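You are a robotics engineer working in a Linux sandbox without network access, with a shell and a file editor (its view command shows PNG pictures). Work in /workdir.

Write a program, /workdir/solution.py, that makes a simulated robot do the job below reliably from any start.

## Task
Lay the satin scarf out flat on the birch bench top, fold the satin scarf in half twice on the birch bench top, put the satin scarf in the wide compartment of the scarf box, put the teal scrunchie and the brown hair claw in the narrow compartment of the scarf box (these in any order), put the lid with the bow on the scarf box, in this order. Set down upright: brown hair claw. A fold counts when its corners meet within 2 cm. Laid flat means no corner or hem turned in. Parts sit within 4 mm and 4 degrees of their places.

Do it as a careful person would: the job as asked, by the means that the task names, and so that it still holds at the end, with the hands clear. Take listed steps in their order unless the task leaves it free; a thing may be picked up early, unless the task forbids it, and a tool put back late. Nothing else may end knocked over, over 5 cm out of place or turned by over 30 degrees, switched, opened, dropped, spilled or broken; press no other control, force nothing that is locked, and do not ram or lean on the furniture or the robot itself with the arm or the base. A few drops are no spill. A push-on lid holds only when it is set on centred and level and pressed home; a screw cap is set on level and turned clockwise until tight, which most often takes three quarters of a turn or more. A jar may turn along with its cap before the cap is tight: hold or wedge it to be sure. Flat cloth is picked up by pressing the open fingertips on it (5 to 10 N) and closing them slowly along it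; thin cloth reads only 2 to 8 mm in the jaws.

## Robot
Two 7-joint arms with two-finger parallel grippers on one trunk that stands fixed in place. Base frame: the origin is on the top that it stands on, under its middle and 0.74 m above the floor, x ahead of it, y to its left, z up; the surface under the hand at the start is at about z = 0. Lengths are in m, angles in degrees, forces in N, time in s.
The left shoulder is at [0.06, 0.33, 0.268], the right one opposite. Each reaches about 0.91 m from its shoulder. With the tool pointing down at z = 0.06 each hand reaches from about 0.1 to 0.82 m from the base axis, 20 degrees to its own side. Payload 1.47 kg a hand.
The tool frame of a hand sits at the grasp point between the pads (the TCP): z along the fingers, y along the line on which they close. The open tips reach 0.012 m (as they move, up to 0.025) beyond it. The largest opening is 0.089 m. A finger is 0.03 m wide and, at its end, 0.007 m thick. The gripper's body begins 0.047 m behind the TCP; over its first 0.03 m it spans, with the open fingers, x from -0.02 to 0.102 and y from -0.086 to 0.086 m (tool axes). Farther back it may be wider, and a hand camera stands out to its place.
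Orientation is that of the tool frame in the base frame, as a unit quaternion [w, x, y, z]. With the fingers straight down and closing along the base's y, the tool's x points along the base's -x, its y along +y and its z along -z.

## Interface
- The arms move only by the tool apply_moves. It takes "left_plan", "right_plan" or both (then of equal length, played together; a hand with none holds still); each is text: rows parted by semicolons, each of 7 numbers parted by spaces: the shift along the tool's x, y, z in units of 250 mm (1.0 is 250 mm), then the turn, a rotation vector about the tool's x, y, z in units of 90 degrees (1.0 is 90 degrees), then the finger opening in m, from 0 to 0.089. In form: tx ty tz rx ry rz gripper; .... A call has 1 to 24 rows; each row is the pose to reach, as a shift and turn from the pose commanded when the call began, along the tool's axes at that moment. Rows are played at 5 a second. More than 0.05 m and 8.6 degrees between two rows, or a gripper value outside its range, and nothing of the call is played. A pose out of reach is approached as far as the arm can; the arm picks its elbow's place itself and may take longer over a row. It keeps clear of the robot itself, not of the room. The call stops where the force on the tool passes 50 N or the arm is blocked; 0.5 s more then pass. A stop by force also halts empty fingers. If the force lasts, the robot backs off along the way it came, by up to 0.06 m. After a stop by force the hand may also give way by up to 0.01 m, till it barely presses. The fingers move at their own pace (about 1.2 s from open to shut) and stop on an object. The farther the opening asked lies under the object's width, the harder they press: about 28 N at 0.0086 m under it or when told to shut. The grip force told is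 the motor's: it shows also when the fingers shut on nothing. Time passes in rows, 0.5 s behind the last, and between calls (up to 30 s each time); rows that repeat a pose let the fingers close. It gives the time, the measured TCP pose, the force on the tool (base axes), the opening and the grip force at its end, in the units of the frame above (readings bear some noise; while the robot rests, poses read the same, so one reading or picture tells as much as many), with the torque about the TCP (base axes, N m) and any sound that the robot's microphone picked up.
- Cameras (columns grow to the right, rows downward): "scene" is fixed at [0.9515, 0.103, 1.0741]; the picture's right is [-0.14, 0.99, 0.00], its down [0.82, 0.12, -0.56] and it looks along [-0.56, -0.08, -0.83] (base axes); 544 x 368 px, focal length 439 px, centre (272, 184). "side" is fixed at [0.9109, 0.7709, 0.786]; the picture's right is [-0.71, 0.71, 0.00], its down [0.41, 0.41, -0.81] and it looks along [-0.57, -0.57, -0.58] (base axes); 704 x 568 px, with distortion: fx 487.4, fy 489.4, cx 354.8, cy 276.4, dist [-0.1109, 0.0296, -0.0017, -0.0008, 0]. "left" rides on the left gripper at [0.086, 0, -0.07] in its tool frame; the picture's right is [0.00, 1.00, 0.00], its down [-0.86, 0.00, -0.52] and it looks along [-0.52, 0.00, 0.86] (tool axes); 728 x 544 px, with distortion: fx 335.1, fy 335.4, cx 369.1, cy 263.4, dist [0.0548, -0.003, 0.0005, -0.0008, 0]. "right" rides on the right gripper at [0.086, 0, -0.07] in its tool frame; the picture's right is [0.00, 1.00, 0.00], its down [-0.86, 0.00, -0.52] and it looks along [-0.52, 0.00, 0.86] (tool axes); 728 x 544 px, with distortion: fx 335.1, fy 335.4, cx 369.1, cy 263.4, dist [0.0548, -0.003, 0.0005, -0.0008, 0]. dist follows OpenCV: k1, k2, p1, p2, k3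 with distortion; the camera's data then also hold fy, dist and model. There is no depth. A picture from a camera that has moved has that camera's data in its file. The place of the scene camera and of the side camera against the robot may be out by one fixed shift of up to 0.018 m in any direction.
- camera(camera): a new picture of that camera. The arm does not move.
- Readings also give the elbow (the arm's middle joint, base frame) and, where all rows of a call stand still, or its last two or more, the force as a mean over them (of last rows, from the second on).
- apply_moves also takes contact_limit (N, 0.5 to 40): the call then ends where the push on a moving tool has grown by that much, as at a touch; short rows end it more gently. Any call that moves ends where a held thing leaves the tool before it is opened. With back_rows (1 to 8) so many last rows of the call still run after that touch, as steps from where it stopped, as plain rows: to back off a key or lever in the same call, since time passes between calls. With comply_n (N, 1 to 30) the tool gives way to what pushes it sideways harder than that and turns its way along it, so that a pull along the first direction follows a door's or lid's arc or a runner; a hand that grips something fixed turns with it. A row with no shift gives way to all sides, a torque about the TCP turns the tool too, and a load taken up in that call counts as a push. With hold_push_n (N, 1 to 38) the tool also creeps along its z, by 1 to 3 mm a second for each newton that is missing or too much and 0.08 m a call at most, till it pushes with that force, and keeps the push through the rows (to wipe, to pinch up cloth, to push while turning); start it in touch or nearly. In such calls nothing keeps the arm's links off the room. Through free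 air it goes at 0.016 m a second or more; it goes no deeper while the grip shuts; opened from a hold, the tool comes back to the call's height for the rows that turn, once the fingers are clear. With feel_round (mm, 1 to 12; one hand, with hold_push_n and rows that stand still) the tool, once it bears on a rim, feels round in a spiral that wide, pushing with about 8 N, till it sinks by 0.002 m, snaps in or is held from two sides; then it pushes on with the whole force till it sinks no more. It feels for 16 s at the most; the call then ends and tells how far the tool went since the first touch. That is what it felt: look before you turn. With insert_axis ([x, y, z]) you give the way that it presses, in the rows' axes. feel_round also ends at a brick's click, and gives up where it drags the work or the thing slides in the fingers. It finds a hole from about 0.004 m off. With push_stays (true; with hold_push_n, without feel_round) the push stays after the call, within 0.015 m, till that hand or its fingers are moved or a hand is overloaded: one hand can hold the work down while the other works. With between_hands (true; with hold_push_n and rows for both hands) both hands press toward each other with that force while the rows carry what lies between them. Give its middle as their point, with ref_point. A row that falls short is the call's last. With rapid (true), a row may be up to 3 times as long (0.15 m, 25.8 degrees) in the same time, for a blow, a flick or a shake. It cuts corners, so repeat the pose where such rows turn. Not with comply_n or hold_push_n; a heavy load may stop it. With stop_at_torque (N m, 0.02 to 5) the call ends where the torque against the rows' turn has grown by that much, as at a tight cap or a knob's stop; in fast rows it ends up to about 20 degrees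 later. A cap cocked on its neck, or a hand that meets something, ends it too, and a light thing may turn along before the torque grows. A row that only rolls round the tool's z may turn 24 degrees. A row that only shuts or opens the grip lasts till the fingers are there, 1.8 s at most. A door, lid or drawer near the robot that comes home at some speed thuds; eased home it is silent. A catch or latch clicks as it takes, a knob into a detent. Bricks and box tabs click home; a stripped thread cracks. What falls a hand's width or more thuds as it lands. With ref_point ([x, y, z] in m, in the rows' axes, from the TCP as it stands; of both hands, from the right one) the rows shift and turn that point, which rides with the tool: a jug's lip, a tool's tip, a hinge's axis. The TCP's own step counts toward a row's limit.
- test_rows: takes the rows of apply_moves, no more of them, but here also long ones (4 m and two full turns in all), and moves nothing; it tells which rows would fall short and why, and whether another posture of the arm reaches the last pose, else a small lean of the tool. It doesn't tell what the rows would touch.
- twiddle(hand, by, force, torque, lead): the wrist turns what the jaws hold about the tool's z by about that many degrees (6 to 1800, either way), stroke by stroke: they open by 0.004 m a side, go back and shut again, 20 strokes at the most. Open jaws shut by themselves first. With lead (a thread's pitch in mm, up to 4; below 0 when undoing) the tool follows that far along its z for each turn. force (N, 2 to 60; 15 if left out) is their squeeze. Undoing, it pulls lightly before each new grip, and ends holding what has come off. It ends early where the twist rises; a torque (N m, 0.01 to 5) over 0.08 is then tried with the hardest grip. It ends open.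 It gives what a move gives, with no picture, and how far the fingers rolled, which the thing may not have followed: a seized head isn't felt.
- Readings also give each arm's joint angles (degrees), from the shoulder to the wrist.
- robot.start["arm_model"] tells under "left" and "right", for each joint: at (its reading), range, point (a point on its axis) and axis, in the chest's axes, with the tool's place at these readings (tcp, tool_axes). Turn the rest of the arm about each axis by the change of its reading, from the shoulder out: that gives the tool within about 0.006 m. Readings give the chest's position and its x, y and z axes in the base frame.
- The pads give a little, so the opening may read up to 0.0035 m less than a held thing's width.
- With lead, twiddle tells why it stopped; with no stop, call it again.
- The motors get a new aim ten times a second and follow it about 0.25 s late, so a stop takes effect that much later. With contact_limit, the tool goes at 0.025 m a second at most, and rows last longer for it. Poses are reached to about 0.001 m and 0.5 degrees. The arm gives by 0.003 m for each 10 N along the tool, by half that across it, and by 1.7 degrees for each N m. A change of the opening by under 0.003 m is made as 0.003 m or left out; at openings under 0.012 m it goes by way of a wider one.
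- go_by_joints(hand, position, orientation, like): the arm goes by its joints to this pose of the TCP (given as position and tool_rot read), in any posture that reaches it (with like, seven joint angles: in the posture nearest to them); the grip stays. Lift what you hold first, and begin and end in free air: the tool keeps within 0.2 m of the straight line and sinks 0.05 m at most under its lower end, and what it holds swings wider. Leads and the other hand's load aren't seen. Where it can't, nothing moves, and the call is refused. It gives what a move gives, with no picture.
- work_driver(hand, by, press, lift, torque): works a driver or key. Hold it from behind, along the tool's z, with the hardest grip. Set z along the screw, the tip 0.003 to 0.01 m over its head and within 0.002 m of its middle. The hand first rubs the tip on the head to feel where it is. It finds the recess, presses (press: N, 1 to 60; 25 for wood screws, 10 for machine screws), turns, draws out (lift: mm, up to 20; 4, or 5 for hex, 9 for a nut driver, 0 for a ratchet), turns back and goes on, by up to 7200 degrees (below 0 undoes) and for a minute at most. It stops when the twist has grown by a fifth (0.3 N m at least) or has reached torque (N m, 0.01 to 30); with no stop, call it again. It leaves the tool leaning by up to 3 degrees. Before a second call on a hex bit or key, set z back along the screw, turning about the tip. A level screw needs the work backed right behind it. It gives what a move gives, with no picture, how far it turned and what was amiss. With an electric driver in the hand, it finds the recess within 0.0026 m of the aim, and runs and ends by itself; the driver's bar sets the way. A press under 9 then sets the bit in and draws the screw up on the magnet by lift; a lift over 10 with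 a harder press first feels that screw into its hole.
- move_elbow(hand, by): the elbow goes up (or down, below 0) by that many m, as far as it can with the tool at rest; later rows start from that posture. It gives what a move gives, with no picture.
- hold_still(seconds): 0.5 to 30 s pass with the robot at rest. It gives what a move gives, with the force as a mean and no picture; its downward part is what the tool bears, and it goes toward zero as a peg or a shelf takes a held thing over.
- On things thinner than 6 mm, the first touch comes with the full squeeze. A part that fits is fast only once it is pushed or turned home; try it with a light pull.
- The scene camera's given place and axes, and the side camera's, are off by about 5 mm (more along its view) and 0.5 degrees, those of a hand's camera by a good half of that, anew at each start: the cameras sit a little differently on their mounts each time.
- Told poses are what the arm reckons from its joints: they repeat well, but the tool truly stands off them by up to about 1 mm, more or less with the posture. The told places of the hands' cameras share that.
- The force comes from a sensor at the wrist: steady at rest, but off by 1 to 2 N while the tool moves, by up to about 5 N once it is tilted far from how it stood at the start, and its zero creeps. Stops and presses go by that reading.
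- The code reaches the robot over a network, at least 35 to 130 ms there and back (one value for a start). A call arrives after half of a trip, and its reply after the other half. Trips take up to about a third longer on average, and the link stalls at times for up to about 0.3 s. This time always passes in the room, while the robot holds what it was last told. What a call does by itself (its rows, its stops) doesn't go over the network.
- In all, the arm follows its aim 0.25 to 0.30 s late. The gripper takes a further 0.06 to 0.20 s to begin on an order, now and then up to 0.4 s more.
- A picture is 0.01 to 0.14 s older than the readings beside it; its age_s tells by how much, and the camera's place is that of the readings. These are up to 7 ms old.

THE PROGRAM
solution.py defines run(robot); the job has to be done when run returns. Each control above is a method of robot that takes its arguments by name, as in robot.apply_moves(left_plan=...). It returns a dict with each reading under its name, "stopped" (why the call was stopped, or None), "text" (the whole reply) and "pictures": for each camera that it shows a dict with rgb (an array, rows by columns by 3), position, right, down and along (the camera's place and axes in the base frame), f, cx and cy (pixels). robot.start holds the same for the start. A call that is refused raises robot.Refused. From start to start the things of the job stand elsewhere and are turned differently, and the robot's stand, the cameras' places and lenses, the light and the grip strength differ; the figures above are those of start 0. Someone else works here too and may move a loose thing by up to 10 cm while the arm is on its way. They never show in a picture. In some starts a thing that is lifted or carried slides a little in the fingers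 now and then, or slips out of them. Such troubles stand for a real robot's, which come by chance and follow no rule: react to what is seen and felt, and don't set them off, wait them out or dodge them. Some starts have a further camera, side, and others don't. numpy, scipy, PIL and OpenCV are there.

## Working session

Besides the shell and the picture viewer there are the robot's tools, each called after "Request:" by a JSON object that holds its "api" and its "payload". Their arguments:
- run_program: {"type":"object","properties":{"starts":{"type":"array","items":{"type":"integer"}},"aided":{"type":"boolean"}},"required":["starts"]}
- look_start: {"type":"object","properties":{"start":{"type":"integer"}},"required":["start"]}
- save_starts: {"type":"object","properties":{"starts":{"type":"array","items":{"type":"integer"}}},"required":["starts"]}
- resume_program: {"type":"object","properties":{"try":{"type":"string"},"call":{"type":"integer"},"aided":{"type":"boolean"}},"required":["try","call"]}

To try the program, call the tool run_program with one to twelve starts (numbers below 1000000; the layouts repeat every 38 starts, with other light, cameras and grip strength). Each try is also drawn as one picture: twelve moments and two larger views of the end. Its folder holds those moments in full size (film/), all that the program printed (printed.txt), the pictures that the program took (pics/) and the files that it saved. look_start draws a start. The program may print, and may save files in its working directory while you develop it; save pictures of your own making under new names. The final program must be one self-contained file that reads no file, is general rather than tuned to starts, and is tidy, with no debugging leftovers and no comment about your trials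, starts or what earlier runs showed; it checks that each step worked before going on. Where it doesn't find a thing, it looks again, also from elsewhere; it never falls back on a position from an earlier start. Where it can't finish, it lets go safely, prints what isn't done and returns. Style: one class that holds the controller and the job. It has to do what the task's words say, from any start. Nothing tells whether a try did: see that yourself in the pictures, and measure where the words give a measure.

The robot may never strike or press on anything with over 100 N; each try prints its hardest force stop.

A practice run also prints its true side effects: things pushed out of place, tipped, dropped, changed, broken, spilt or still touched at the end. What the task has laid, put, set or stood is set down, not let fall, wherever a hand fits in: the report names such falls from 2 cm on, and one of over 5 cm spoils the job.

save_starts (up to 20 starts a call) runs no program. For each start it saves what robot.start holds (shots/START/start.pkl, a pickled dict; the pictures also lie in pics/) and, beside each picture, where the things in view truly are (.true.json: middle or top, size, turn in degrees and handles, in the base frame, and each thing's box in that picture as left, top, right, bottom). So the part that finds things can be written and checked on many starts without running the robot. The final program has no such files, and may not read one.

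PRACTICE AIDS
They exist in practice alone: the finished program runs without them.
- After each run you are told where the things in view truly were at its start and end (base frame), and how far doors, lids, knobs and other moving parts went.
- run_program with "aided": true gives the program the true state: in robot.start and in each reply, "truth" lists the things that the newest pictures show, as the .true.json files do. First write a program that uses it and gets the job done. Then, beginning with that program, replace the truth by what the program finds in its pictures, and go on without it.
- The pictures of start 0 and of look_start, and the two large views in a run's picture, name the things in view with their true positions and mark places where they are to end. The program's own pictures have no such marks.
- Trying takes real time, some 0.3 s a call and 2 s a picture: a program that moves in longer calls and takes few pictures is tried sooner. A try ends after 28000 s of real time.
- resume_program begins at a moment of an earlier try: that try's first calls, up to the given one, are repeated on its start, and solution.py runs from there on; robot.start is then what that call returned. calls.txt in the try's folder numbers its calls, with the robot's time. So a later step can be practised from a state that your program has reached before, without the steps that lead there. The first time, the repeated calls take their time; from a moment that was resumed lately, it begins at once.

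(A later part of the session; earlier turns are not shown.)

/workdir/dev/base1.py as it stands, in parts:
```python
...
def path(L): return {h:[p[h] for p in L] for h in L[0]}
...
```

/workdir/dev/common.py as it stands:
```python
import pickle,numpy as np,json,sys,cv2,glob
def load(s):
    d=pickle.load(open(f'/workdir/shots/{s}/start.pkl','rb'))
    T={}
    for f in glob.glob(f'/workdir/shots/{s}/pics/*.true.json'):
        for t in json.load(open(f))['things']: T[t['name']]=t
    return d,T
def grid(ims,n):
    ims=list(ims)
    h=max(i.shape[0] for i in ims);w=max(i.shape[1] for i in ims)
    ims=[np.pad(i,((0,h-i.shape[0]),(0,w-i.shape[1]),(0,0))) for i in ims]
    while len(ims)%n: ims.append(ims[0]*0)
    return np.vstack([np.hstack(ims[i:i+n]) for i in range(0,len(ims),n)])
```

Request:
{"api": "run_program", "payload": {"starts": [19,57,95,133,171,209,247,285,323,361,399,437], "aided": true}}

```text
start 19: the program ran to its end; ended at 17 s after 7 calls; force stops 0; side effects: scarf is still touched; picture: runs/005_start19/film.png
truly, at the start (base frame, m): satin scarf middle [0.321, -0.002, 0.017], its own corners [[0.407, -0.091, 0.002], [0.422, 0.046, 0.0], [0.202, 0.047, 0.0], [0.212, -0.162, 0.0]], 44% lying open; birch bench top top [0.238, -0.03, 0.0], turned 90.0 degrees; wide compartment of the scarf box top [0.525, 0.305, 0.004], turned -178.0 degrees; teal scrunchie middle [0.203, 0.326, 0.014], its own corners [[0.184, 0.346, 0.015], [0.185, 0.302, 0.013], [0.228, 0.312, 0.013], [0.208, 0.354, 0.014]], 73% lying open; narrow compartment of the scarf box top [0.52, 0.449, 0.004], turned -178.0 degrees; brown hair claw middle [0.228, 0.245, 0.019], turned -65.0 degrees; scarf box middle [0.524, 0.342, 0.021], turned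 -178.0 degrees; scarf box lid middle [0.482, -0.437, 0.021], turned -169.0 degrees; small dish middle [0.215, 0.285, 0.005], turned -73.0 degrees
truly, at the end (base frame, m): satin scarf middle [0.32, -0.01, 0.017], its own corners [[0.411, -0.091, 0.0], [0.422, 0.046, 0.0], [0.2, 0.026, 0.0], [0.212, -0.165, 0.0]], 41% lying open; birch bench top top [0.238, -0.03, 0.0], turned 90.0 degrees; wide compartment of the scarf box top [0.525, 0.305, 0.004], turned -178.0 degrees; teal scrunchie middle [0.203, 0.326, 0.014], its own corners [[0.184, 0.346, 0.015], [0.185, 0.302, 0.013], [0.228, 0.312, 0.013], [0.208, 0.354, 0.014]], 73% lying open; narrow compartment of the scarf box top [0.52, 0.449, 0.004], turned -178.0 degrees; brown hair claw middle [0.228, 0.245, 0.019], turned -65.0 degrees; scarf box middle [0.524, 0.342, 0.021], turned -178.0 degrees; scarf box lid middle [0.482, -0.437, 0.021], turned -169.0 degrees; small dish middle [0.215, 0.285, 0.005], turned -73.0 degrees; red scrunchie middle [0.24, -0.464, 0.014], its own corners [[0.263, -0.48, 0.014], [0.26, -0.444, 0.013], [0.216, -0.446, 0.013], [0.217, -0.48, 0.014]], 71% lying open; ribbon reel middle [0.15, -0.464, 0.015], turned 90.0 degrees; order tray middle [0.195, -0.505, 0.006], turned 90.0 degrees; pink hair claw middle [0.24, -0.546, 0.019], turned 90.0 degrees; hair pin tin middle [0.15, -0.546, 0.014], turned 90.0 degrees

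start 57: the program ran to its end; ended at 15 s after 7 calls; force stops 0; side effects: scarf is still touched; picture: runs/005_start57/film.png
truly, at the start (base frame, m): satin scarf middle [0.321, -0.002, 0.017], its own corners [[0.407, -0.091, 0.002], [0.422, 0.046, 0.0], [0.202, 0.047, 0.0], [0.212, -0.162, 0.0]], 44% lying open; birch bench top top [0.238, -0.03, 0.0], turned 90.0 degrees; wide compartment of the scarf box top [0.525, 0.305, 0.004], turned -178.0 degrees; teal scrunchie middle [0.203, 0.325, 0.014], its own corners [[0.184, 0.346, 0.015], [0.186, 0.302, 0.013], [0.228, 0.312, 0.013], [0.208, 0.354, 0.014]], 73% lying open; narrow compartment of the scarf box top [0.521, 0.448, 0.004], turned -178.0 degrees; brown hair claw middle [0.228, 0.245, 0.019], turned -65.0 degrees; scarf box middle [0.524, 0.342, 0.021], turned -178.0 degrees; scarf box lid middle [0.482, -0.437, 0.021], turned -169.0 degrees; small dish middle [0.215, 0.285, 0.005], turned -73.0 degrees
truly, at the end (base frame, m): satin scarf middle [0.32, -0.006, 0.017], its own corners [[0.414, -0.091, 0.001], [0.421, 0.047, 0.0], [0.208, 0.046, 0.0], [0.214, -0.164, 0.0]], 40% lying open; birch bench top top [0.238, -0.03, 0.0], turned 90.0 degrees; wide compartment of the scarf box top [0.525, 0.305, 0.004], turned -178.0 degrees; teal scrunchie middle [0.203, 0.325, 0.014], its own corners [[0.184, 0.346, 0.015], [0.186, 0.302, 0.013], [0.228, 0.312, 0.013], [0.208, 0.354, 0.014]], 73% lying open; narrow compartment of the scarf box top [0.521, 0.448, 0.004], turned -178.0 degrees; brown hair claw middle [0.228, 0.245, 0.019], turned -65.0 degrees; scarf box middle [0.524, 0.342, 0.021], turned -178.0 degrees; scarf box lid middle [0.482, -0.437, 0.021], turned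 -169.0 degrees; small dish middle [0.215, 0.285, 0.005], turned -73.0 degrees; red scrunchie middle [0.24, -0.464, 0.014], its own corners [[0.263, -0.48, 0.014], [0.26, -0.444, 0.013], [0.216, -0.447, 0.013], [0.217, -0.48, 0.014]], 71% lying open; ribbon reel middle [0.15, -0.464, 0.015], turned 90.0 degrees; order tray middle [0.195, -0.505, 0.006], turned 90.0 degrees; pink hair claw middle [0.24, -0.546, 0.019], turned 90.0 degrees; hair pin tin middle [0.15, -0.546, 0.014], turned 90.0 degrees

start 95: the program ran to its end; ended at 20 s after 7 calls; force stops 0; side effects: scarf is still touched; picture: runs/005_start95/film.png
truly, at the start (base frame, m): satin scarf middle [0.321, -0.002, 0.017], its own corners [[0.407, -0.091, 0.002], [0.422, 0.046, 0.0], [0.202, 0.047, 0.0], [0.212, -0.162, 0.0]], 44% lying open; birch bench top top [0.238, -0.03, 0.0], turned 90.0 degrees; wide compartment of the scarf box top [0.525, 0.305, 0.004], turned -178.0 degrees; teal scrunchie middle [0.203, 0.325, 0.014], its own corners [[0.184, 0.346, 0.015], [0.186, 0.302, 0.013], [0.228, 0.312, 0.013], [0.208, 0.354, 0.014]], 73% lying open; narrow compartment of the scarf box top [0.521, 0.448, 0.004], turned -178.0 degrees; brown hair claw middle [0.228, 0.245, 0.019], turned -65.0 degrees; scarf box middle [0.524, 0.342, 0.021], turned -178.0 degrees; scarf box lid middle [0.482, -0.437, 0.021], turned -169.0 degrees; small dish middle [0.215, 0.285, 0.005], turned -73.0 degrees
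truly, at the end (base frame, m): satin scarf middle [0.317, -0.006, 0.017], its own corners [[0.415, -0.092, 0.001], [0.42, 0.047, 0.0], [0.205, 0.034, 0.0], [0.214, -0.165, 0.0]], 41% lying open; birch bench top top [0.238, -0.03, 0.0], turned 90.0 degrees; wide compartment of the scarf box top [0.525, 0.305, 0.004], turned -178.0 degrees; teal scrunchie middle [0.203, 0.325, 0.014], its own corners [[0.184, 0.346, 0.015], [0.186, 0.302, 0.013], [0.228, 0.312, 0.013], [0.208, 0.354, 0.014]], 73% lying open; narrow compartment of the scarf box top [0.521, 0.448, 0.004], turned -178.0 degrees; brown hair claw middle [0.228, 0.245, 0.019], turned -65.0 degrees; scarf box middle [0.524, 0.342, 0.021], turned -178.0 degrees; scarf box lid middle [0.482, -0.437, 0.021], turned -169.0 degrees; small dish middle [0.215, 0.285, 0.005], turned -73.0 degrees; red scrunchie middle [0.24, -0.464, 0.014], its own corners [[0.263, -0.48, 0.014], [0.26, -0.444, 0.013], [0.216, -0.447, 0.013], [0.217, -0.48, 0.014]], 71% lying open; ribbon reel middle [0.15, -0.464, 0.015], turned 90.0 degrees; order tray middle [0.195, -0.505, 0.006], turned 90.0 degrees; pink hair claw middle [0.24, -0.546, 0.019], turned 90.0 degrees; hair pin tin middle [0.15, -0.546, 0.014], turned 90.0 degrees

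start 133: the program ran to its end; ended at 27 s after 8 calls; force stops 0; side effects: scarf is still touched; picture: runs/005_start133/film.png
truly, at the start (base frame, m): satin scarf middle [0.321, -0.002, 0.017], its own corners [[0.407, -0.091, 0.002], [0.422, 0.046, 0.0], [0.202, 0.047, 0.0], [0.212, -0.162, 0.0]], 44% lying open; birch bench top top [0.238, -0.03, 0.0], turned 90.0 degrees; wide compartment of the scarf box top [0.525, 0.305, 0.004], turned -178.0 degrees; teal scrunchie middle [0.203, 0.326, 0.014], its own corners [[0.184, 0.346, 0.015], [0.185, 0.302, 0.013], [0.228, 0.312, 0.013], [0.208, 0.354, 0.014]], 73% lying open; narrow compartment of the scarf box top [0.52, 0.449, 0.004], turned -178.0 degrees; brown hair claw middle [0.228, 0.245, 0.019], turned -65.0 degrees; scarf box middle [0.524, 0.342, 0.021], turned -178.0 degrees; scarf box lid middle [0.482, -0.437, 0.021], turned -169.0 degrees; small dish middle [0.215, 0.285, 0.005], turned -73.0 degrees
truly, at the end (base frame, m): satin scarf middle [0.318, 0.002, 0.037], its own corners [[0.397, -0.106, 0.0], [0.42, 0.049, 0.0], [0.209, 0.057, 0.047], [0.141, -0.044, 0.0]], 37% lying open; birch bench top top [0.238, -0.03, 0.0], turned 90.0 degrees; wide compartment of the scarf box top [0.525, 0.305, 0.004], turned -178.0 degrees; teal scrunchie middle [0.203, 0.326, 0.014], its own corners [[0.184, 0.346, 0.015], [0.185, 0.302, 0.013], [0.228, 0.312, 0.013], [0.208, 0.354, 0.014]], 73% lying open; narrow compartment of the scarf box top [0.52, 0.449, 0.004], turned -178.0 degrees; brown hair claw middle [0.228, 0.245, 0.019], turned -65.0 degrees; scarf box middle [0.524, 0.342, 0.021], turned -178.0 degrees; scarf box lid middle [0.482, -0.437, 0.021], turned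 -169.0 degrees; small dish middle [0.215, 0.285, 0.005], turned -73.0 degrees; red scrunchie middle [0.24, -0.464, 0.014], its own corners [[0.263, -0.48, 0.014], [0.26, -0.444, 0.013], [0.216, -0.446, 0.013], [0.217, -0.48, 0.014]], 71% lying open; ribbon reel middle [0.15, -0.464, 0.015], turned 90.0 degrees; order tray middle [0.195, -0.505, 0.006], turned 90.0 degrees; pink hair claw middle [0.24, -0.546, 0.019], turned 90.0 degrees
truly, parts that move: teal postal box right front ear turns from 90 (shut) to 0 (open) degrees: -0 at the start, -0 to -0 on the way, -0 at the end

start 171: the program ran to its end; ended at 34 s after 15 calls; force stops 0; side effects: none; picture: runs/005_start171/film.png
truly, at the start (base frame, m): satin scarf middle [0.321, -0.002, 0.017], its own corners [[0.407, -0.091, 0.002], [0.422, 0.046, 0.0], [0.202, 0.047, 0.0], [0.212, -0.162, 0.0]], 44% lying open; birch bench top top [0.238, -0.03, 0.0], turned 90.0 degrees; wide compartment of the scarf box top [0.525, 0.305, 0.004], turned -178.0 degrees; teal scrunchie middle [0.203, 0.326, 0.014], its own corners [[0.184, 0.346, 0.015], [0.185, 0.302, 0.013], [0.228, 0.312, 0.013], [0.208, 0.354, 0.014]], 73% lying open; narrow compartment of the scarf box top [0.52, 0.449, 0.004], turned -178.0 degrees; brown hair claw middle [0.228, 0.245, 0.019], turned -65.0 degrees; scarf box middle [0.524, 0.342, 0.021], turned -178.0 degrees; scarf box lid middle [0.482, -0.437, 0.021], turned -169.0 degrees; small dish middle [0.215, 0.285, 0.005], turned -73.0 degrees
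truly, at the end (base frame, m): satin scarf middle [0.419, 0.02, 0.007], its own corners [[0.505, -0.12, 0.0], [0.565, 0.135, 0.011], [0.395, 0.123, 0.012], [0.264, -0.138, 0.001]], 54% lying open; birch bench top top [0.238, -0.03, 0.0], turned 90.0 degrees; wide compartment of the scarf box top [0.525, 0.305, 0.004], turned -178.0 degrees; teal scrunchie middle [0.203, 0.326, 0.014], its own corners [[0.184, 0.346, 0.015], [0.185, 0.302, 0.013], [0.228, 0.312, 0.013], [0.208, 0.354, 0.014]], 73% lying open; narrow compartment of the scarf box top [0.52, 0.449, 0.004], turned -178.0 degrees; brown hair claw middle [0.228, 0.245, 0.019], turned -65.0 degrees; scarf box middle [0.524, 0.342, 0.021], turned -178.0 degrees; scarf box lid middle [0.482, -0.437, 0.021], turned -169.0 degrees; small dish middle [0.215, 0.285, 0.005], turned -73.0 degrees

start 209: the program ran to its end; ended at 32 s after 10 calls; force stops 0; side effects: scarf is still touched; picture: runs/005_start209/film.png
truly, at the start (base frame, m): satin scarf middle [0.321, -0.002, 0.017], its own corners [[0.407, -0.091, 0.002], [0.422, 0.046, 0.0], [0.202, 0.047, 0.0], [0.212, -0.162, 0.0]], 44% lying open; birch bench top top [0.238, -0.03, 0.0], turned 90.0 degrees; wide compartment of the scarf box top [0.525, 0.305, 0.004], turned -178.0 degrees; teal scrunchie middle [0.203, 0.326, 0.014], its own corners [[0.184, 0.346, 0.015], [0.185, 0.302, 0.013], [0.228, 0.312, 0.013], [0.208, 0.354, 0.014]], 73% lying open; narrow compartment of the scarf box top [0.52, 0.449, 0.004], turned -178.0 degrees; brown hair claw middle [0.228, 0.245, 0.019], turned -65.0 degrees; scarf box middle [0.524, 0.342, 0.021], turned -178.0 degrees; scarf box lid middle [0.482, -0.437, 0.021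], turned -169.0 degrees; small dish middle [0.215, 0.285, 0.005], turned -73.0 degrees
truly, at the end (base frame, m): satin scarf middle [0.478, 0.021, 0.01], its own corners [[0.603, -0.125, 0.0], [0.563, 0.155, 0.005], [0.464, 0.111, 0.026], [0.412, -0.115, 0.014]], 44% lying open; birch bench top top [0.238, -0.03, 0.0], turned 90.0 degrees; wide compartment of the scarf box top [0.525, 0.305, 0.004], turned -178.0 degrees; teal scrunchie middle [0.203, 0.326, 0.014], its own corners [[0.184, 0.346, 0.015], [0.185, 0.302, 0.013], [0.228, 0.312, 0.013], [0.208, 0.354, 0.014]], 73% lying open; narrow compartment of the scarf box top [0.52, 0.449, 0.004], turned -178.0 degrees; brown hair claw middle [0.228, 0.245, 0.019], turned -65.0 degrees; scarf box middle [0.524, 0.342, 0.021], turned -178.0 degrees; scarf box lid middle [0.482, -0.437, 0.021], turned -169.0 degrees; small dish middle [0.215, 0.285, 0.005], turned -73.0 degrees; red scrunchie middle [0.24, -0.464, 0.014], its own corners [[0.263, -0.48, 0.014], [0.26, -0.444, 0.013], [0.216, -0.446, 0.013], [0.217, -0.48, 0.014]], 71% lying open; ribbon reel middle [0.15, -0.464, 0.015], turned 90.0 degrees; order tray middle [0.195, -0.505, 0.006], turned 90.0 degrees; pink hair claw middle [0.24, -0.546, 0.019], turned 90.0 degrees

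start 247: the program ran to its end; ended at 24 s after 7 calls; force stops 0; side effects: scarf is still touched; picture: runs/005_start247/film.png
truly, at the start (base frame, m): satin scarf middle [0.321, -0.002, 0.017], its own corners [[0.407, -0.091, 0.002], [0.422, 0.046, 0.0], [0.202, 0.047, 0.0], [0.212, -0.162, 0.0]], 44% lying open; birch bench top top [0.238, -0.03, 0.0], turned 90.0 degrees; wide compartment of the scarf box top [0.525, 0.305, 0.004], turned -178.0 degrees; teal scrunchie middle [0.203, 0.326, 0.014], its own corners [[0.184, 0.346, 0.015], [0.185, 0.302, 0.013], [0.228, 0.312, 0.013], [0.208, 0.354, 0.014]], 73% lying open; narrow compartment of the scarf box top [0.52, 0.449, 0.004], turned -178.0 degrees; brown hair claw middle [0.228, 0.245, 0.019], turned -65.0 degrees; scarf box middle [0.524, 0.342, 0.021], turned -178.0 degrees; scarf box lid middle [0.482, -0.437, 0.021], turned -169.0 degrees; small dish middle [0.215, 0.285, 0.005], turned -73.0 degrees
truly, at the end (base frame, m): satin scarf middle [0.318, -0.004, 0.017], its own corners [[0.412, -0.091, 0.001], [0.421, 0.047, 0.0], [0.2, 0.051, 0.0], [0.21, -0.147, 0.0]], 42% lying open; birch bench top top [0.238, -0.03, 0.0], turned 90.0 degrees; wide compartment of the scarf box top [0.525, 0.305, 0.004], turned -178.0 degrees; teal scrunchie middle [0.203, 0.326, 0.014], its own corners [[0.184, 0.346, 0.015], [0.185, 0.302, 0.013], [0.228, 0.312, 0.013], [0.208, 0.354, 0.014]], 73% lying open; narrow compartment of the scarf box top [0.52, 0.449, 0.004], turned -178.0 degrees; brown hair claw middle [0.228, 0.245, 0.019], turned -65.0 degrees; scarf box middle [0.524, 0.342, 0.021], turned -178.0 degrees; scarf box lid middle [0.482, -0.437, 0.021], turned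 -169.0 degrees; small dish middle [0.215, 0.285, 0.005], turned -73.0 degrees; red scrunchie middle [0.24, -0.464, 0.014], its own corners [[0.263, -0.48, 0.014], [0.26, -0.444, 0.013], [0.216, -0.446, 0.013], [0.217, -0.48, 0.014]], 71% lying open; ribbon reel middle [0.15, -0.464, 0.015], turned 90.0 degrees; order tray middle [0.195, -0.505, 0.006], turned 90.0 degrees; pink hair claw middle [0.24, -0.546, 0.019], turned 90.0 degrees; hair pin tin middle [0.15, -0.546, 0.014], turned 90.0 degrees

start 285: the program ran to its end; ended at 18 s after 7 calls; force stops 0; side effects: scarf is still touched; picture: runs/005_start285/film.png
truly, at the start (base frame, m): satin scarf middle [0.321, -0.002, 0.017], its own corners [[0.407, -0.091, 0.002], [0.422, 0.046, 0.0], [0.202, 0.047, 0.0], [0.212, -0.162, 0.0]], 44% lying open; birch bench top top [0.238, -0.03, 0.0], turned 90.0 degrees; wide compartment of the scarf box top [0.525, 0.305, 0.004], turned -178.0 degrees; teal scrunchie middle [0.203, 0.325, 0.014], its own corners [[0.184, 0.346, 0.015], [0.186, 0.302, 0.013], [0.228, 0.312, 0.013], [0.208, 0.354, 0.014]], 73% lying open; narrow compartment of the scarf box top [0.521, 0.448, 0.004], turned -178.0 degrees; brown hair claw middle [0.228, 0.245, 0.019], turned -65.0 degrees; scarf box middle [0.524, 0.342, 0.021], turned -178.0 degrees; scarf box lid middle [0.482, -0.437, 0.021], turned -169.0 degrees; red scrunchie middle [0.24, -0.464, 0.014], its own corners [[0.263, -0.48, 0.014], [0.26, -0.444, 0.013], [0.216, -0.447, 0.013], [0.217, -0.48, 0.014]], 71% lying open; pink hair claw middle [0.24, -0.546, 0.019], turned 90.0 degrees; order tray middle [0.195, -0.505, 0.006], turned 90.0 degrees; small dish middle [0.215, 0.285,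 0.005], turned -73.0 degrees; ribbon reel middle [0.15, -0.464, 0.015], turned 90.0 degrees; hair pin tin middle [0.15, -0.546, 0.014], turned 90.0 degrees
truly, at the end (base frame, m): satin scarf middle [0.318, -0.004, 0.017], its own corners [[0.411, -0.091, 0.001], [0.421, 0.047, 0.0], [0.2, 0.051, 0.0], [0.209, -0.153, 0.0]], 42% lying open; birch bench top top [0.238, -0.03, 0.0], turned 90.0 degrees; wide compartment of the scarf box top [0.525, 0.305, 0.004], turned -178.0 degrees; teal scrunchie middle [0.203, 0.325, 0.014], its own corners [[0.184, 0.346, 0.015], [0.186, 0.302, 0.013], [0.228, 0.312, 0.013], [0.208, 0.354, 0.014]], 73% lying open; narrow compartment of the scarf box top [0.521, 0.448, 0.004], turned -178.0 degrees; brown hair claw middle [0.228, 0.245, 0.019], turned -65.0 degrees; scarf box middle [0.524, 0.342, 0.021], turned -178.0 degrees; scarf box lid middle [0.482, -0.437, 0.021], turned -169.0 degrees; small dish middle [0.215, 0.285, 0.005], turned -73.0 degrees; red scrunchie middle [0.24, -0.464, 0.014], its own corners [[0.263, -0.48, 0.014], [0.26, -0.444, 0.013], [0.216, -0.447, 0.013], [0.217, -0.48, 0.014]], 71% lying open; ribbon reel middle [0.15, -0.464, 0.015], turned 90.0 degrees; order tray middle [0.195, -0.505, 0.006], turned 90.0 degrees; pink hair claw middle [0.24, -0.546, 0.019], turned 90.0 degrees; hair pin tin middle [0.15, -0.546, 0.014], turned 90.0 degrees

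start 323: the program ran to its end; ended at 18 s after 10 calls; force stops 0; side effects: scarf is still touched; picture: runs/005_start323/film.png
truly, at the start (base frame, m): satin scarf middle [0.321, -0.002, 0.017], its own corners [[0.407, -0.091, 0.002], [0.422, 0.046, 0.0], [0.202, 0.047, 0.0], [0.212, -0.162, 0.0]], 44% lying open; birch bench top top [0.238, -0.03, 0.0], turned 90.0 degrees; wide compartment of the scarf box top [0.525, 0.305, 0.004], turned -178.0 degrees; teal scrunchie middle [0.203, 0.326, 0.014], its own corners [[0.184, 0.346, 0.015], [0.185, 0.302, 0.013], [0.228, 0.312, 0.013], [0.208, 0.354, 0.014]], 73% lying open; narrow compartment of the scarf box top [0.52, 0.449, 0.004], turned -178.0 degrees; brown hair claw middle [0.228, 0.245, 0.019], turned -65.0 degrees; scarf box middle [0.524, 0.342, 0.021], turned -178.0 degrees; scarf box lid middle [0.482, -0.437, 0.021], turned -169.0 degrees; small dish middle [0.215, 0.285, 0.005], turned -73.0 degrees
truly, at the end (base frame, m): satin scarf middle [0.454, 0.022, 0.01], its own corners [[0.581, -0.128, 0.0], [0.556, 0.139, 0.003], [0.333, 0.082, 0.024], [0.287, -0.126, 0.0]], 67% lying open; birch bench top top [0.238, -0.03, 0.0], turned 90.0 degrees; wide compartment of the scarf box top [0.525, 0.305, 0.004], turned -178.0 degrees; teal scrunchie middle [0.203, 0.326, 0.014], its own corners [[0.184, 0.346, 0.015], [0.185, 0.302, 0.013], [0.228, 0.312, 0.013], [0.208, 0.354, 0.014]], 73% lying open; narrow compartment of the scarf box top [0.52, 0.449, 0.004], turned -178.0 degrees; brown hair claw middle [0.228, 0.245, 0.019], turned -65.0 degrees; scarf box middle [0.524, 0.342, 0.021], turned -178.0 degrees; scarf box lid middle [0.482, -0.437, 0.021],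 turned -169.0 degrees; small dish middle [0.215, 0.285, 0.005], turned -73.0 degrees; red scrunchie middle [0.24, -0.464, 0.014], its own corners [[0.263, -0.48, 0.014], [0.26, -0.444, 0.013], [0.216, -0.446, 0.013], [0.217, -0.48, 0.014]], 71% lying open; ribbon reel middle [0.15, -0.464, 0.015], turned 90.0 degrees; order tray middle [0.195, -0.505, 0.006], turned 90.0 degrees; pink hair claw middle [0.24, -0.546, 0.019], turned 90.0 degrees; teal postal box right front ear middle [0.391, 0.136, -0.353], turned to -0.0 degrees (shut 90.0, open 0.0); hair pin tin middle [0.15, -0.546, 0.014], turned 90.0 degrees; teal postal box right side middle [0.391, 0.258, -0.353], turned to 0.0 degrees (shut 90.0, open 0.0)
truly, parts that move: teal postal box right front ear turns from 90 (shut) to 0 (open) degrees: -0 at the start, -0 to -0 on the way, -0 at the end; teal postal box right side turns from 90 (shut) to 0 (open) degrees: 0 at the start, 0 to 0 on the way, 0 at the end

start 361: the program ran to its end; ended at 29 s after 10 calls; force stops 0; side effects: scarf is still touched; picture: runs/005_start361/film.png
truly, at the start (base frame, m): satin scarf middle [0.321, -0.002, 0.017], its own corners [[0.407, -0.091, 0.002], [0.422, 0.046, 0.0], [0.202, 0.047, 0.0], [0.212, -0.162, 0.0]], 44% lying open; birch bench top top [0.238, -0.03, 0.0], turned 90.0 degrees; wide compartment of the scarf box top [0.525, 0.305, 0.004], turned -178.0 degrees; teal scrunchie middle [0.203, 0.325, 0.014], its own corners [[0.184, 0.346, 0.015], [0.186, 0.302, 0.013], [0.228, 0.312, 0.013], [0.208, 0.354, 0.014]], 73% lying open; narrow compartment of the scarf box top [0.521, 0.448, 0.004], turned -178.0 degrees; brown hair claw middle [0.228, 0.245, 0.019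], turned -65.0 degrees; scarf box middle [0.524, 0.342, 0.021], turned -178.0 degrees; scarf box lid middle [0.482, -0.437, 0.021], turned -169.0 degrees; red scrunchie middle [0.24, -0.464, 0.014], its own corners [[0.263, -0.48, 0.014], [0.26, -0.444, 0.013], [0.216, -0.447, 0.013], [0.217, -0.48, 0.014]], 71% lying open; pink hair claw middle [0.24, -0.546, 0.019], turned 90.0 degrees; small dish middle [0.215, 0.285, 0.005], turned -73.0 degrees; order tray middle [0.195, -0.505, 0.006], turned 90.0 degrees; ribbon reel middle [0.15, -0.464, 0.015], turned 90.0 degrees; hair pin tin middle [0.15, -0.546, 0.014], turned 90.0 degrees
truly, at the end (base frame, m): satin scarf middle [0.499, 0.023, 0.021], its own corners [[0.58, -0.115, 0.0], [0.583, 0.123, 0.0], [0.395, 0.085, 0.067], [0.393, -0.087, 0.003]], 52% lying open; birch bench top top [0.238, -0.03, 0.0], turned 90.0 degrees; wide compartment of the scarf box top [0.525, 0.305, 0.004], turned -178.0 degrees; teal scrunchie middle [0.203, 0.325, 0.014], its own corners [[0.184, 0.346, 0.015], [0.186, 0.302, 0.013], [0.228, 0.312, 0.013], [0.208, 0.354, 0.014]], 73% lying open; narrow compartment of the scarf box top [0.521, 0.448, 0.004], turned -178.0 degrees; brown hair claw middle [0.228, 0.245, 0.019], turned -65.0 degrees; scarf box middle [0.524, 0.342, 0.021], turned -178.0 degrees; scarf box lid middle [0.482, -0.437, 0.021], turned -169.0 degrees; small dish middle [0.215, 0.285, 0.005], turned -73.0 degrees; red scrunchie middle [0.24, -0.464, 0.014], its own corners [[0.263, -0.48, 0.014], [0.26, -0.444, 0.013], [0.216, -0.447, 0.013], [0.217, -0.48, 0.014]], 71% lying open; ribbon reel middle [0.15, -0.464, 0.015], turned 90.0 degrees; order tray middle [0.195, -0.505, 0.006], turned 90.0 degrees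; pink hair claw middle [0.24, -0.546, 0.019], turned 90.0 degrees; hair pin tin middle [0.15, -0.546, 0.014], turned 90.0 degrees

start 399: the program ran to its end; ended at 33 s after 15 calls; force stops 0; side effects: none; picture: runs/005_start399/film.png
truly, at the start (base frame, m): satin scarf middle [0.321, -0.002, 0.017], its own corners [[0.407, -0.091, 0.002], [0.422, 0.046, 0.0], [0.202, 0.047, 0.0], [0.212, -0.162, 0.0]], 44% lying open; birch bench top top [0.238, -0.03, 0.0], turned 90.0 degrees; wide compartment of the scarf box top [0.525, 0.305, 0.004], turned -178.0 degrees; teal scrunchie middle [0.203, 0.326, 0.014], its own corners [[0.184, 0.346, 0.015], [0.185, 0.302, 0.013], [0.228, 0.312, 0.013], [0.208, 0.354, 0.014]], 73% lying open; narrow compartment of the scarf box top [0.52, 0.449, 0.004], turned -178.0 degrees; brown hair claw middle [0.228, 0.245, 0.019], turned -65.0 degrees; scarf box middle [0.524, 0.342, 0.021], turned -178.0 degrees; scarf box lid middle [0.482, -0.437, 0.021], turned -169.0 degrees
truly, at the end (base frame, m): satin scarf middle [0.427, 0.002, 0.007], its own corners [[0.531, -0.151, 0.0], [0.509, 0.15, 0.007], [0.38, 0.143, 0.003], [0.277, -0.161, 0.0]], 58% lying open; birch bench top top [0.238, -0.03, 0.0], turned 90.0 degrees; wide compartment of the scarf box top [0.525, 0.305, 0.004], turned -178.0 degrees; teal scrunchie middle [0.203, 0.326, 0.014], its own corners [[0.184, 0.346, 0.015], [0.185, 0.302, 0.013], [0.228, 0.312, 0.013], [0.208, 0.354, 0.014]], 73% lying open; narrow compartment of the scarf box top [0.52, 0.449, 0.004], turned -178.0 degrees; brown hair claw middle [0.228, 0.245, 0.019], turned -65.0 degrees; scarf box middle [0.524, 0.342, 0.021], turned -178.0 degrees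; scarf box lid middle [0.482, -0.437, 0.021], turned -169.0 degrees; small dish middle [0.215, 0.285, 0.005], turned -73.0 degrees

start 437: the program ran to its end; ended at 35 s after 15 calls; force stops 0; side effects: none; picture: runs/005_start437/film.png
truly, at the start (base frame, m): satin scarf middle [0.321, -0.002, 0.017], its own corners [[0.407, -0.091, 0.002], [0.422, 0.046, 0.0], [0.202, 0.047, 0.0], [0.212, -0.162, 0.0]], 44% lying open; birch bench top top [0.238, -0.03, 0.0], turned 90.0 degrees; wide compartment of the scarf box top [0.525, 0.305, 0.004], turned -178.0 degrees; teal scrunchie middle [0.203, 0.325, 0.014], its own corners [[0.184, 0.346, 0.015], [0.186, 0.302, 0.013], [0.228, 0.312, 0.013], [0.208, 0.354, 0.014]], 73% lying open; narrow compartment of the scarf box top [0.521, 0.448, 0.004], turned -178.0 degrees; brown hair claw middle [0.228, 0.245, 0.019], turned -65.0 degrees; scarf box middle [0.524, 0.342, 0.021], turned -178.0 degrees; scarf box lid middle [0.482, -0.437, 0.021], turned -169.0 degrees; small dish middle [0.215, 0.285, 0.005], turned -73.0 degrees
truly, at the end (base frame, m): satin scarf middle [0.425, -0.005, 0.005], its own corners [[0.578, -0.169, 0.0], [0.496, 0.142, 0.002], [0.256, 0.163, 0.004], [0.276, -0.18, 0.002]], 77% lying open; birch bench top top [0.238, -0.03, 0.0], turned 90.0 degrees; wide compartment of the scarf box top [0.525, 0.305, 0.004], turned -178.0 degrees; teal scrunchie middle [0.203, 0.325, 0.014], its own corners [[0.184, 0.346, 0.015], [0.186, 0.302, 0.013], [0.228, 0.312, 0.013], [0.208, 0.354, 0.014]], 73% lying open; narrow compartment of the scarf box top [0.521, 0.448, 0.004], turned -178.0 degrees; brown hair claw middle [0.228, 0.245, 0.019], turned -65.0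 degrees; scarf box middle [0.524, 0.342, 0.021], turned -178.0 degrees; scarf box lid middle [0.482, -0.437, 0.021], turned -169.0 degrees; small dish middle [0.215, 0.285, 0.005], turned -73.0 degrees
```

```bash
cd /workdir; for d in $(ls -dv runs/005*); do echo == $d; grep -h '^\(VAR\|pinched\|STOP\|## [bc]\|ERR\|hang\|Trace\)' $d/log.txt | sed 's/\[[^]]*\] F/F/g' | cut -c1-170; done
```

```text
== runs/005_start19
VAR D 0 0 0
pinched t=16.6 w=79 | l F[-0.1, 0.8, 6.8] gap 0.0 16.5 | r F[0.2, 0.2, 4.2] gap 0.0 15.7
== runs/005_start57
VAR D 0 30 0
pinched t=15.1 w=67 | l F[-0.4, 0.7, 8.2] gap 0.0016 28.3 | r F[0.7, -0.6, 4.4] gap 0.0 20.1
== runs/005_start95
VAR D 0 0 90
pinched t=20.3 w=100 | l F[0.2, 0.2, 6.2] gap 0.0015 19.2 | r F[0.2, -0.6, 5.2] gap 0.0 15.4
== runs/005_start133
VAR D2 0 0 0
pinched t=24.4 w=121 | l F[-0.3, -0.6, 5.2] gap 0.002 15.1 | r F[-0.4, 0.4, 6.8] gap 0.0012 11.4
STOP stopped in row 10 (right hand): the held thing left the tool; the commanded pose is now the measured one
== runs/005_start171
VAR E 0 0 0
pinched t=19.7 w=82 | l F[-0.7, 0.7, 10.3] gap 0.0021 27.8 | r F[-0.2, -0.7, 10.1] gap 0.0021 28.4
hang t=24.9 w=119 | l F[3.4, -26.6, -1.5] gap 0.0015 27.3 | r F[-3.6, 26.3, 1.3] gap 0.0021 28.6
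## b_flat [[0.505, -0.12, 0.0], [0.565, 0.135, 0.011], [0.395, 0.123, 0.012], [0.264, -0.138, 0.001]] 0.54 top 0.051 c [0.419, 0.02, 0.007]
== runs/005_start209
VAR E 0 30 0
pinched t=23.9 w=107 | l F[-0.6, 0.2, 7.1] gap 0.0022 23.5 | r F[0.1, 0.9, 5.3] gap 0.0022 23.0
hang t=28.8 w=144 | l F[2.8, -24.8, -1.3] gap 0.0014 23.8 | r F[-3.0, 25.1, 1.2] gap 0.0025 23.5
STOP stopped in row 13 (right hand): the held thing left the tool; the commanded pose is now the measured one
== runs/005_start247
VAR E2 0 0 0
pinched t=24.2 w=113 | l F[0.5, -1.0, 5.2] gap 0.0021 22.6 | r F[0.3, -0.1, 5.4] gap 0.0008 23.3
== runs/005_start285
VAR E2 0 30 0
pinched t=17.5 w=69 | l F[-0.4, 0.6, 7.8] gap 0.002 24.2 | r F[0.2, 0.3, 5.3] gap 0.0 19.6
== runs/005_start323
VAR F 0 0 0
pinched t=9.9 w=35 | l F[-0.4, 0.4, 7.3] gap 0.0024 27.8 | r F[0.8, 0.0, 6.4] gap 0.0015 26.0
hang t=14.8 w=83 | l F[-0.1, -14.8, -0.1] gap 0.0024 27.9 | r F[-0.2, 14.6, 0.1] gap 0.0015 25.5
STOP stopped in row 15 (right hand): the held thing left the tool; the commanded pose is now the measured one
== runs/005_start361
VAR F 0 30 0
pinched t=20.7 w=100 | l F[-0.1, 0.1, 6.7] gap 0.0023 23.1 | r F[0.6, 0.4, 6.4] gap 0.002 19.1
hang t=25.7 w=138 | l F[-0.1, -11.6, -0.2] gap 0.0023 22.8 | r F[-0.1, 11.5, -0.2] gap 0.0016 18.6
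STOP stopped in row 12 (right hand): the held thing left the tool; the commanded pose is now the measured one
== runs/005_start399
VAR G 0 0 0
pinched t=16.5 w=73 | l F[0.6, -0.8, 6.3] gap 0.002 23.6 | r F[1.0, 0.5, 5.2] gap 0.002 25.1
hang t=21.5 w=114 | l F[0.0, -14.3, -0.6] gap 0.002 23.8 | r F[0.2, 13.6, 0.3] gap 0.0015 23.9
## b_flat [[0.531, -0.151, 0.0], [0.509, 0.15, 0.007], [0.38, 0.143, 0.003], [0.277, -0.161, 0.0]] 0.58 top 0.041 c [0.427, 0.002, 0.007]
== runs/005_start437
VAR G 0 30 0
pinched t=19.9 w=99 | l F[-0.5, 0.5, 6.8] gap 0.002 6.7 | r F[-0.1, -0.5, 7.1] gap 0.002 19.5
hang t=25.1 w=134 | l F[0.2, -5.2, -0.5] gap 0.002 6.3 | r F[-0.3, 5.4, 0.4] gap 0.002 18.7
## b_flat [[0.578, -0.169, 0.0], [0.496, 0.142, 0.002], [0.256, 0.163, 0.004], [0.276, -0.18, 0.002]] 0.77 top 0.039 c [0.425, -0.005, 0.005]
```

```bash
cd /workdir; for s in 171 399 437; do grep -h '^\(## \|laid\)' runs/005_start$s/log.txt | cut -c1-200; done;  python3 - <<'E'
import sys;sys.path.insert(0,'dev')
from common import *
ims=[]
for s in (171,399,437):
    for f in sorted(glob.glob(f'runs/005_start{s}/pics/*.png'))[5:]:
        im=cv2.imread(f)
        if 'scene' not in f: im=im[60:460,130:600]
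        ims.append(cv2.resize(im,(376,320),interpolation=cv2.INTER_AREA))
cv2.imwrite('dev/m.png',grid(ims,5))
E
```

```text
## a_start [[0.407, -0.091, 0.002], [0.422, 0.046, 0.0], [0.202, 0.047, 0.0], [0.212, -0.162, 0.0]] 0.44 top 0.064 c [0.321, -0.002, 0.017]
## hang [[0.606, -0.143, 0.0], [0.645, 0.074, 0.0], [0.598, 0.106, 0.208], [0.585, -0.131, 0.297]] 0.12 top 0.322 c [0.603, -0.002, 0.163]
laid t=28.9 w=151 | l [0.306, 0.052, 0.012, 0.115, -1.721, 2.404] F[3.8, -35.8, -1.4] gap 0.0015 27.7 | r [0.305, -0.134, 0.009, 1.604, -0.773, -2.073] F[-3.9, 36.1, 1.6] gap 0.0025 28.1
## laid [[0.532, -0.122, 0.0], [0.567, 0.138, 0.012], [0.38, 0.129, 0.006], [0.296, -0.142, 0.0]] 0.53 top 0.051 c [0.432, 0.012, 0.007]
## b_flat [[0.505, -0.12, 0.0], [0.565, 0.135, 0.011], [0.395, 0.123, 0.012], [0.264, -0.138, 0.001]] 0.54 top 0.051 c [0.419, 0.02, 0.007]
## a_start [[0.407, -0.091, 0.002], [0.422, 0.046, 0.0], [0.202, 0.047, 0.0], [0.212, -0.162, 0.0]] 0.44 top 0.064 c [0.321, -0.002, 0.017]
## hang [[0.599, -0.148, 0.0], [0.637, 0.129, 0.0], [0.597, 0.147, 0.242], [0.586, -0.148, 0.297]] 0.12 top 0.319 c [0.598, 0.009, 0.162]
laid t=25.5 w=149 | l [0.304, 0.075, 0.008, -134.822, -0.229, 1.146] F[0.4, -17.8, 1.3] gap 0.002 23.9 | r [0.304, -0.156, 0.007, 134.972, -0.606, -0.865] F[0.3, 17.6, 0.9] gap 0.0015 24.0
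## laid [[0.532, -0.15, 0.0], [0.509, 0.147, 0.011], [0.372, 0.154, 0.003], [0.29, -0.155, 0.0]] 0.56 top 0.042 c [0.422, 0.004, 0.008]
## b_flat [[0.531, -0.151, 0.0], [0.509, 0.15, 0.007], [0.38, 0.143, 0.003], [0.277, -0.161, 0.0]] 0.58 top 0.041 c [0.427, 0.002, 0.007]
## a_start [[0.407, -0.091, 0.002], [0.422, 0.046, 0.0], [0.202, 0.047, 0.0], [0.212, -0.162, 0.0]] 0.44 top 0.064 c [0.321, -0.002, 0.017]
## hang [[0.62, -0.187, 0.0], [0.597, 0.13, 0.0], [0.595, 0.151, 0.278], [0.599, -0.164, 0.3]] 0.14 top 0.318 c [0.602, -0.016, 0.164]
laid t=29.1 w=165 | l [0.302, 0.082, 0.005, -134.972, -0.299, 0.124] F[-0.2, -5.1, 1.6] gap 0.002 6.2 | r [0.302, -0.163, 0.006, 134.822, -0.044, -0.106] F[0.5, 5.6, 3.3] gap 0.002 19.3
## laid [[0.581, -0.168, 0.0], [0.5, 0.138, 0.003], [0.324, 0.156, 0.002], [0.298, -0.166, 0.0]] 0.64 top 0.058 c [0.424, -0.011, 0.008]
## b_flat [[0.578, -0.169, 0.0], [0.496, 0.142, 0.002], [0.256, 0.163, 0.004], [0.276, -0.18, 0.002]] 0.77 top 0.039 c [0.425, -0.005, 0.005]
```

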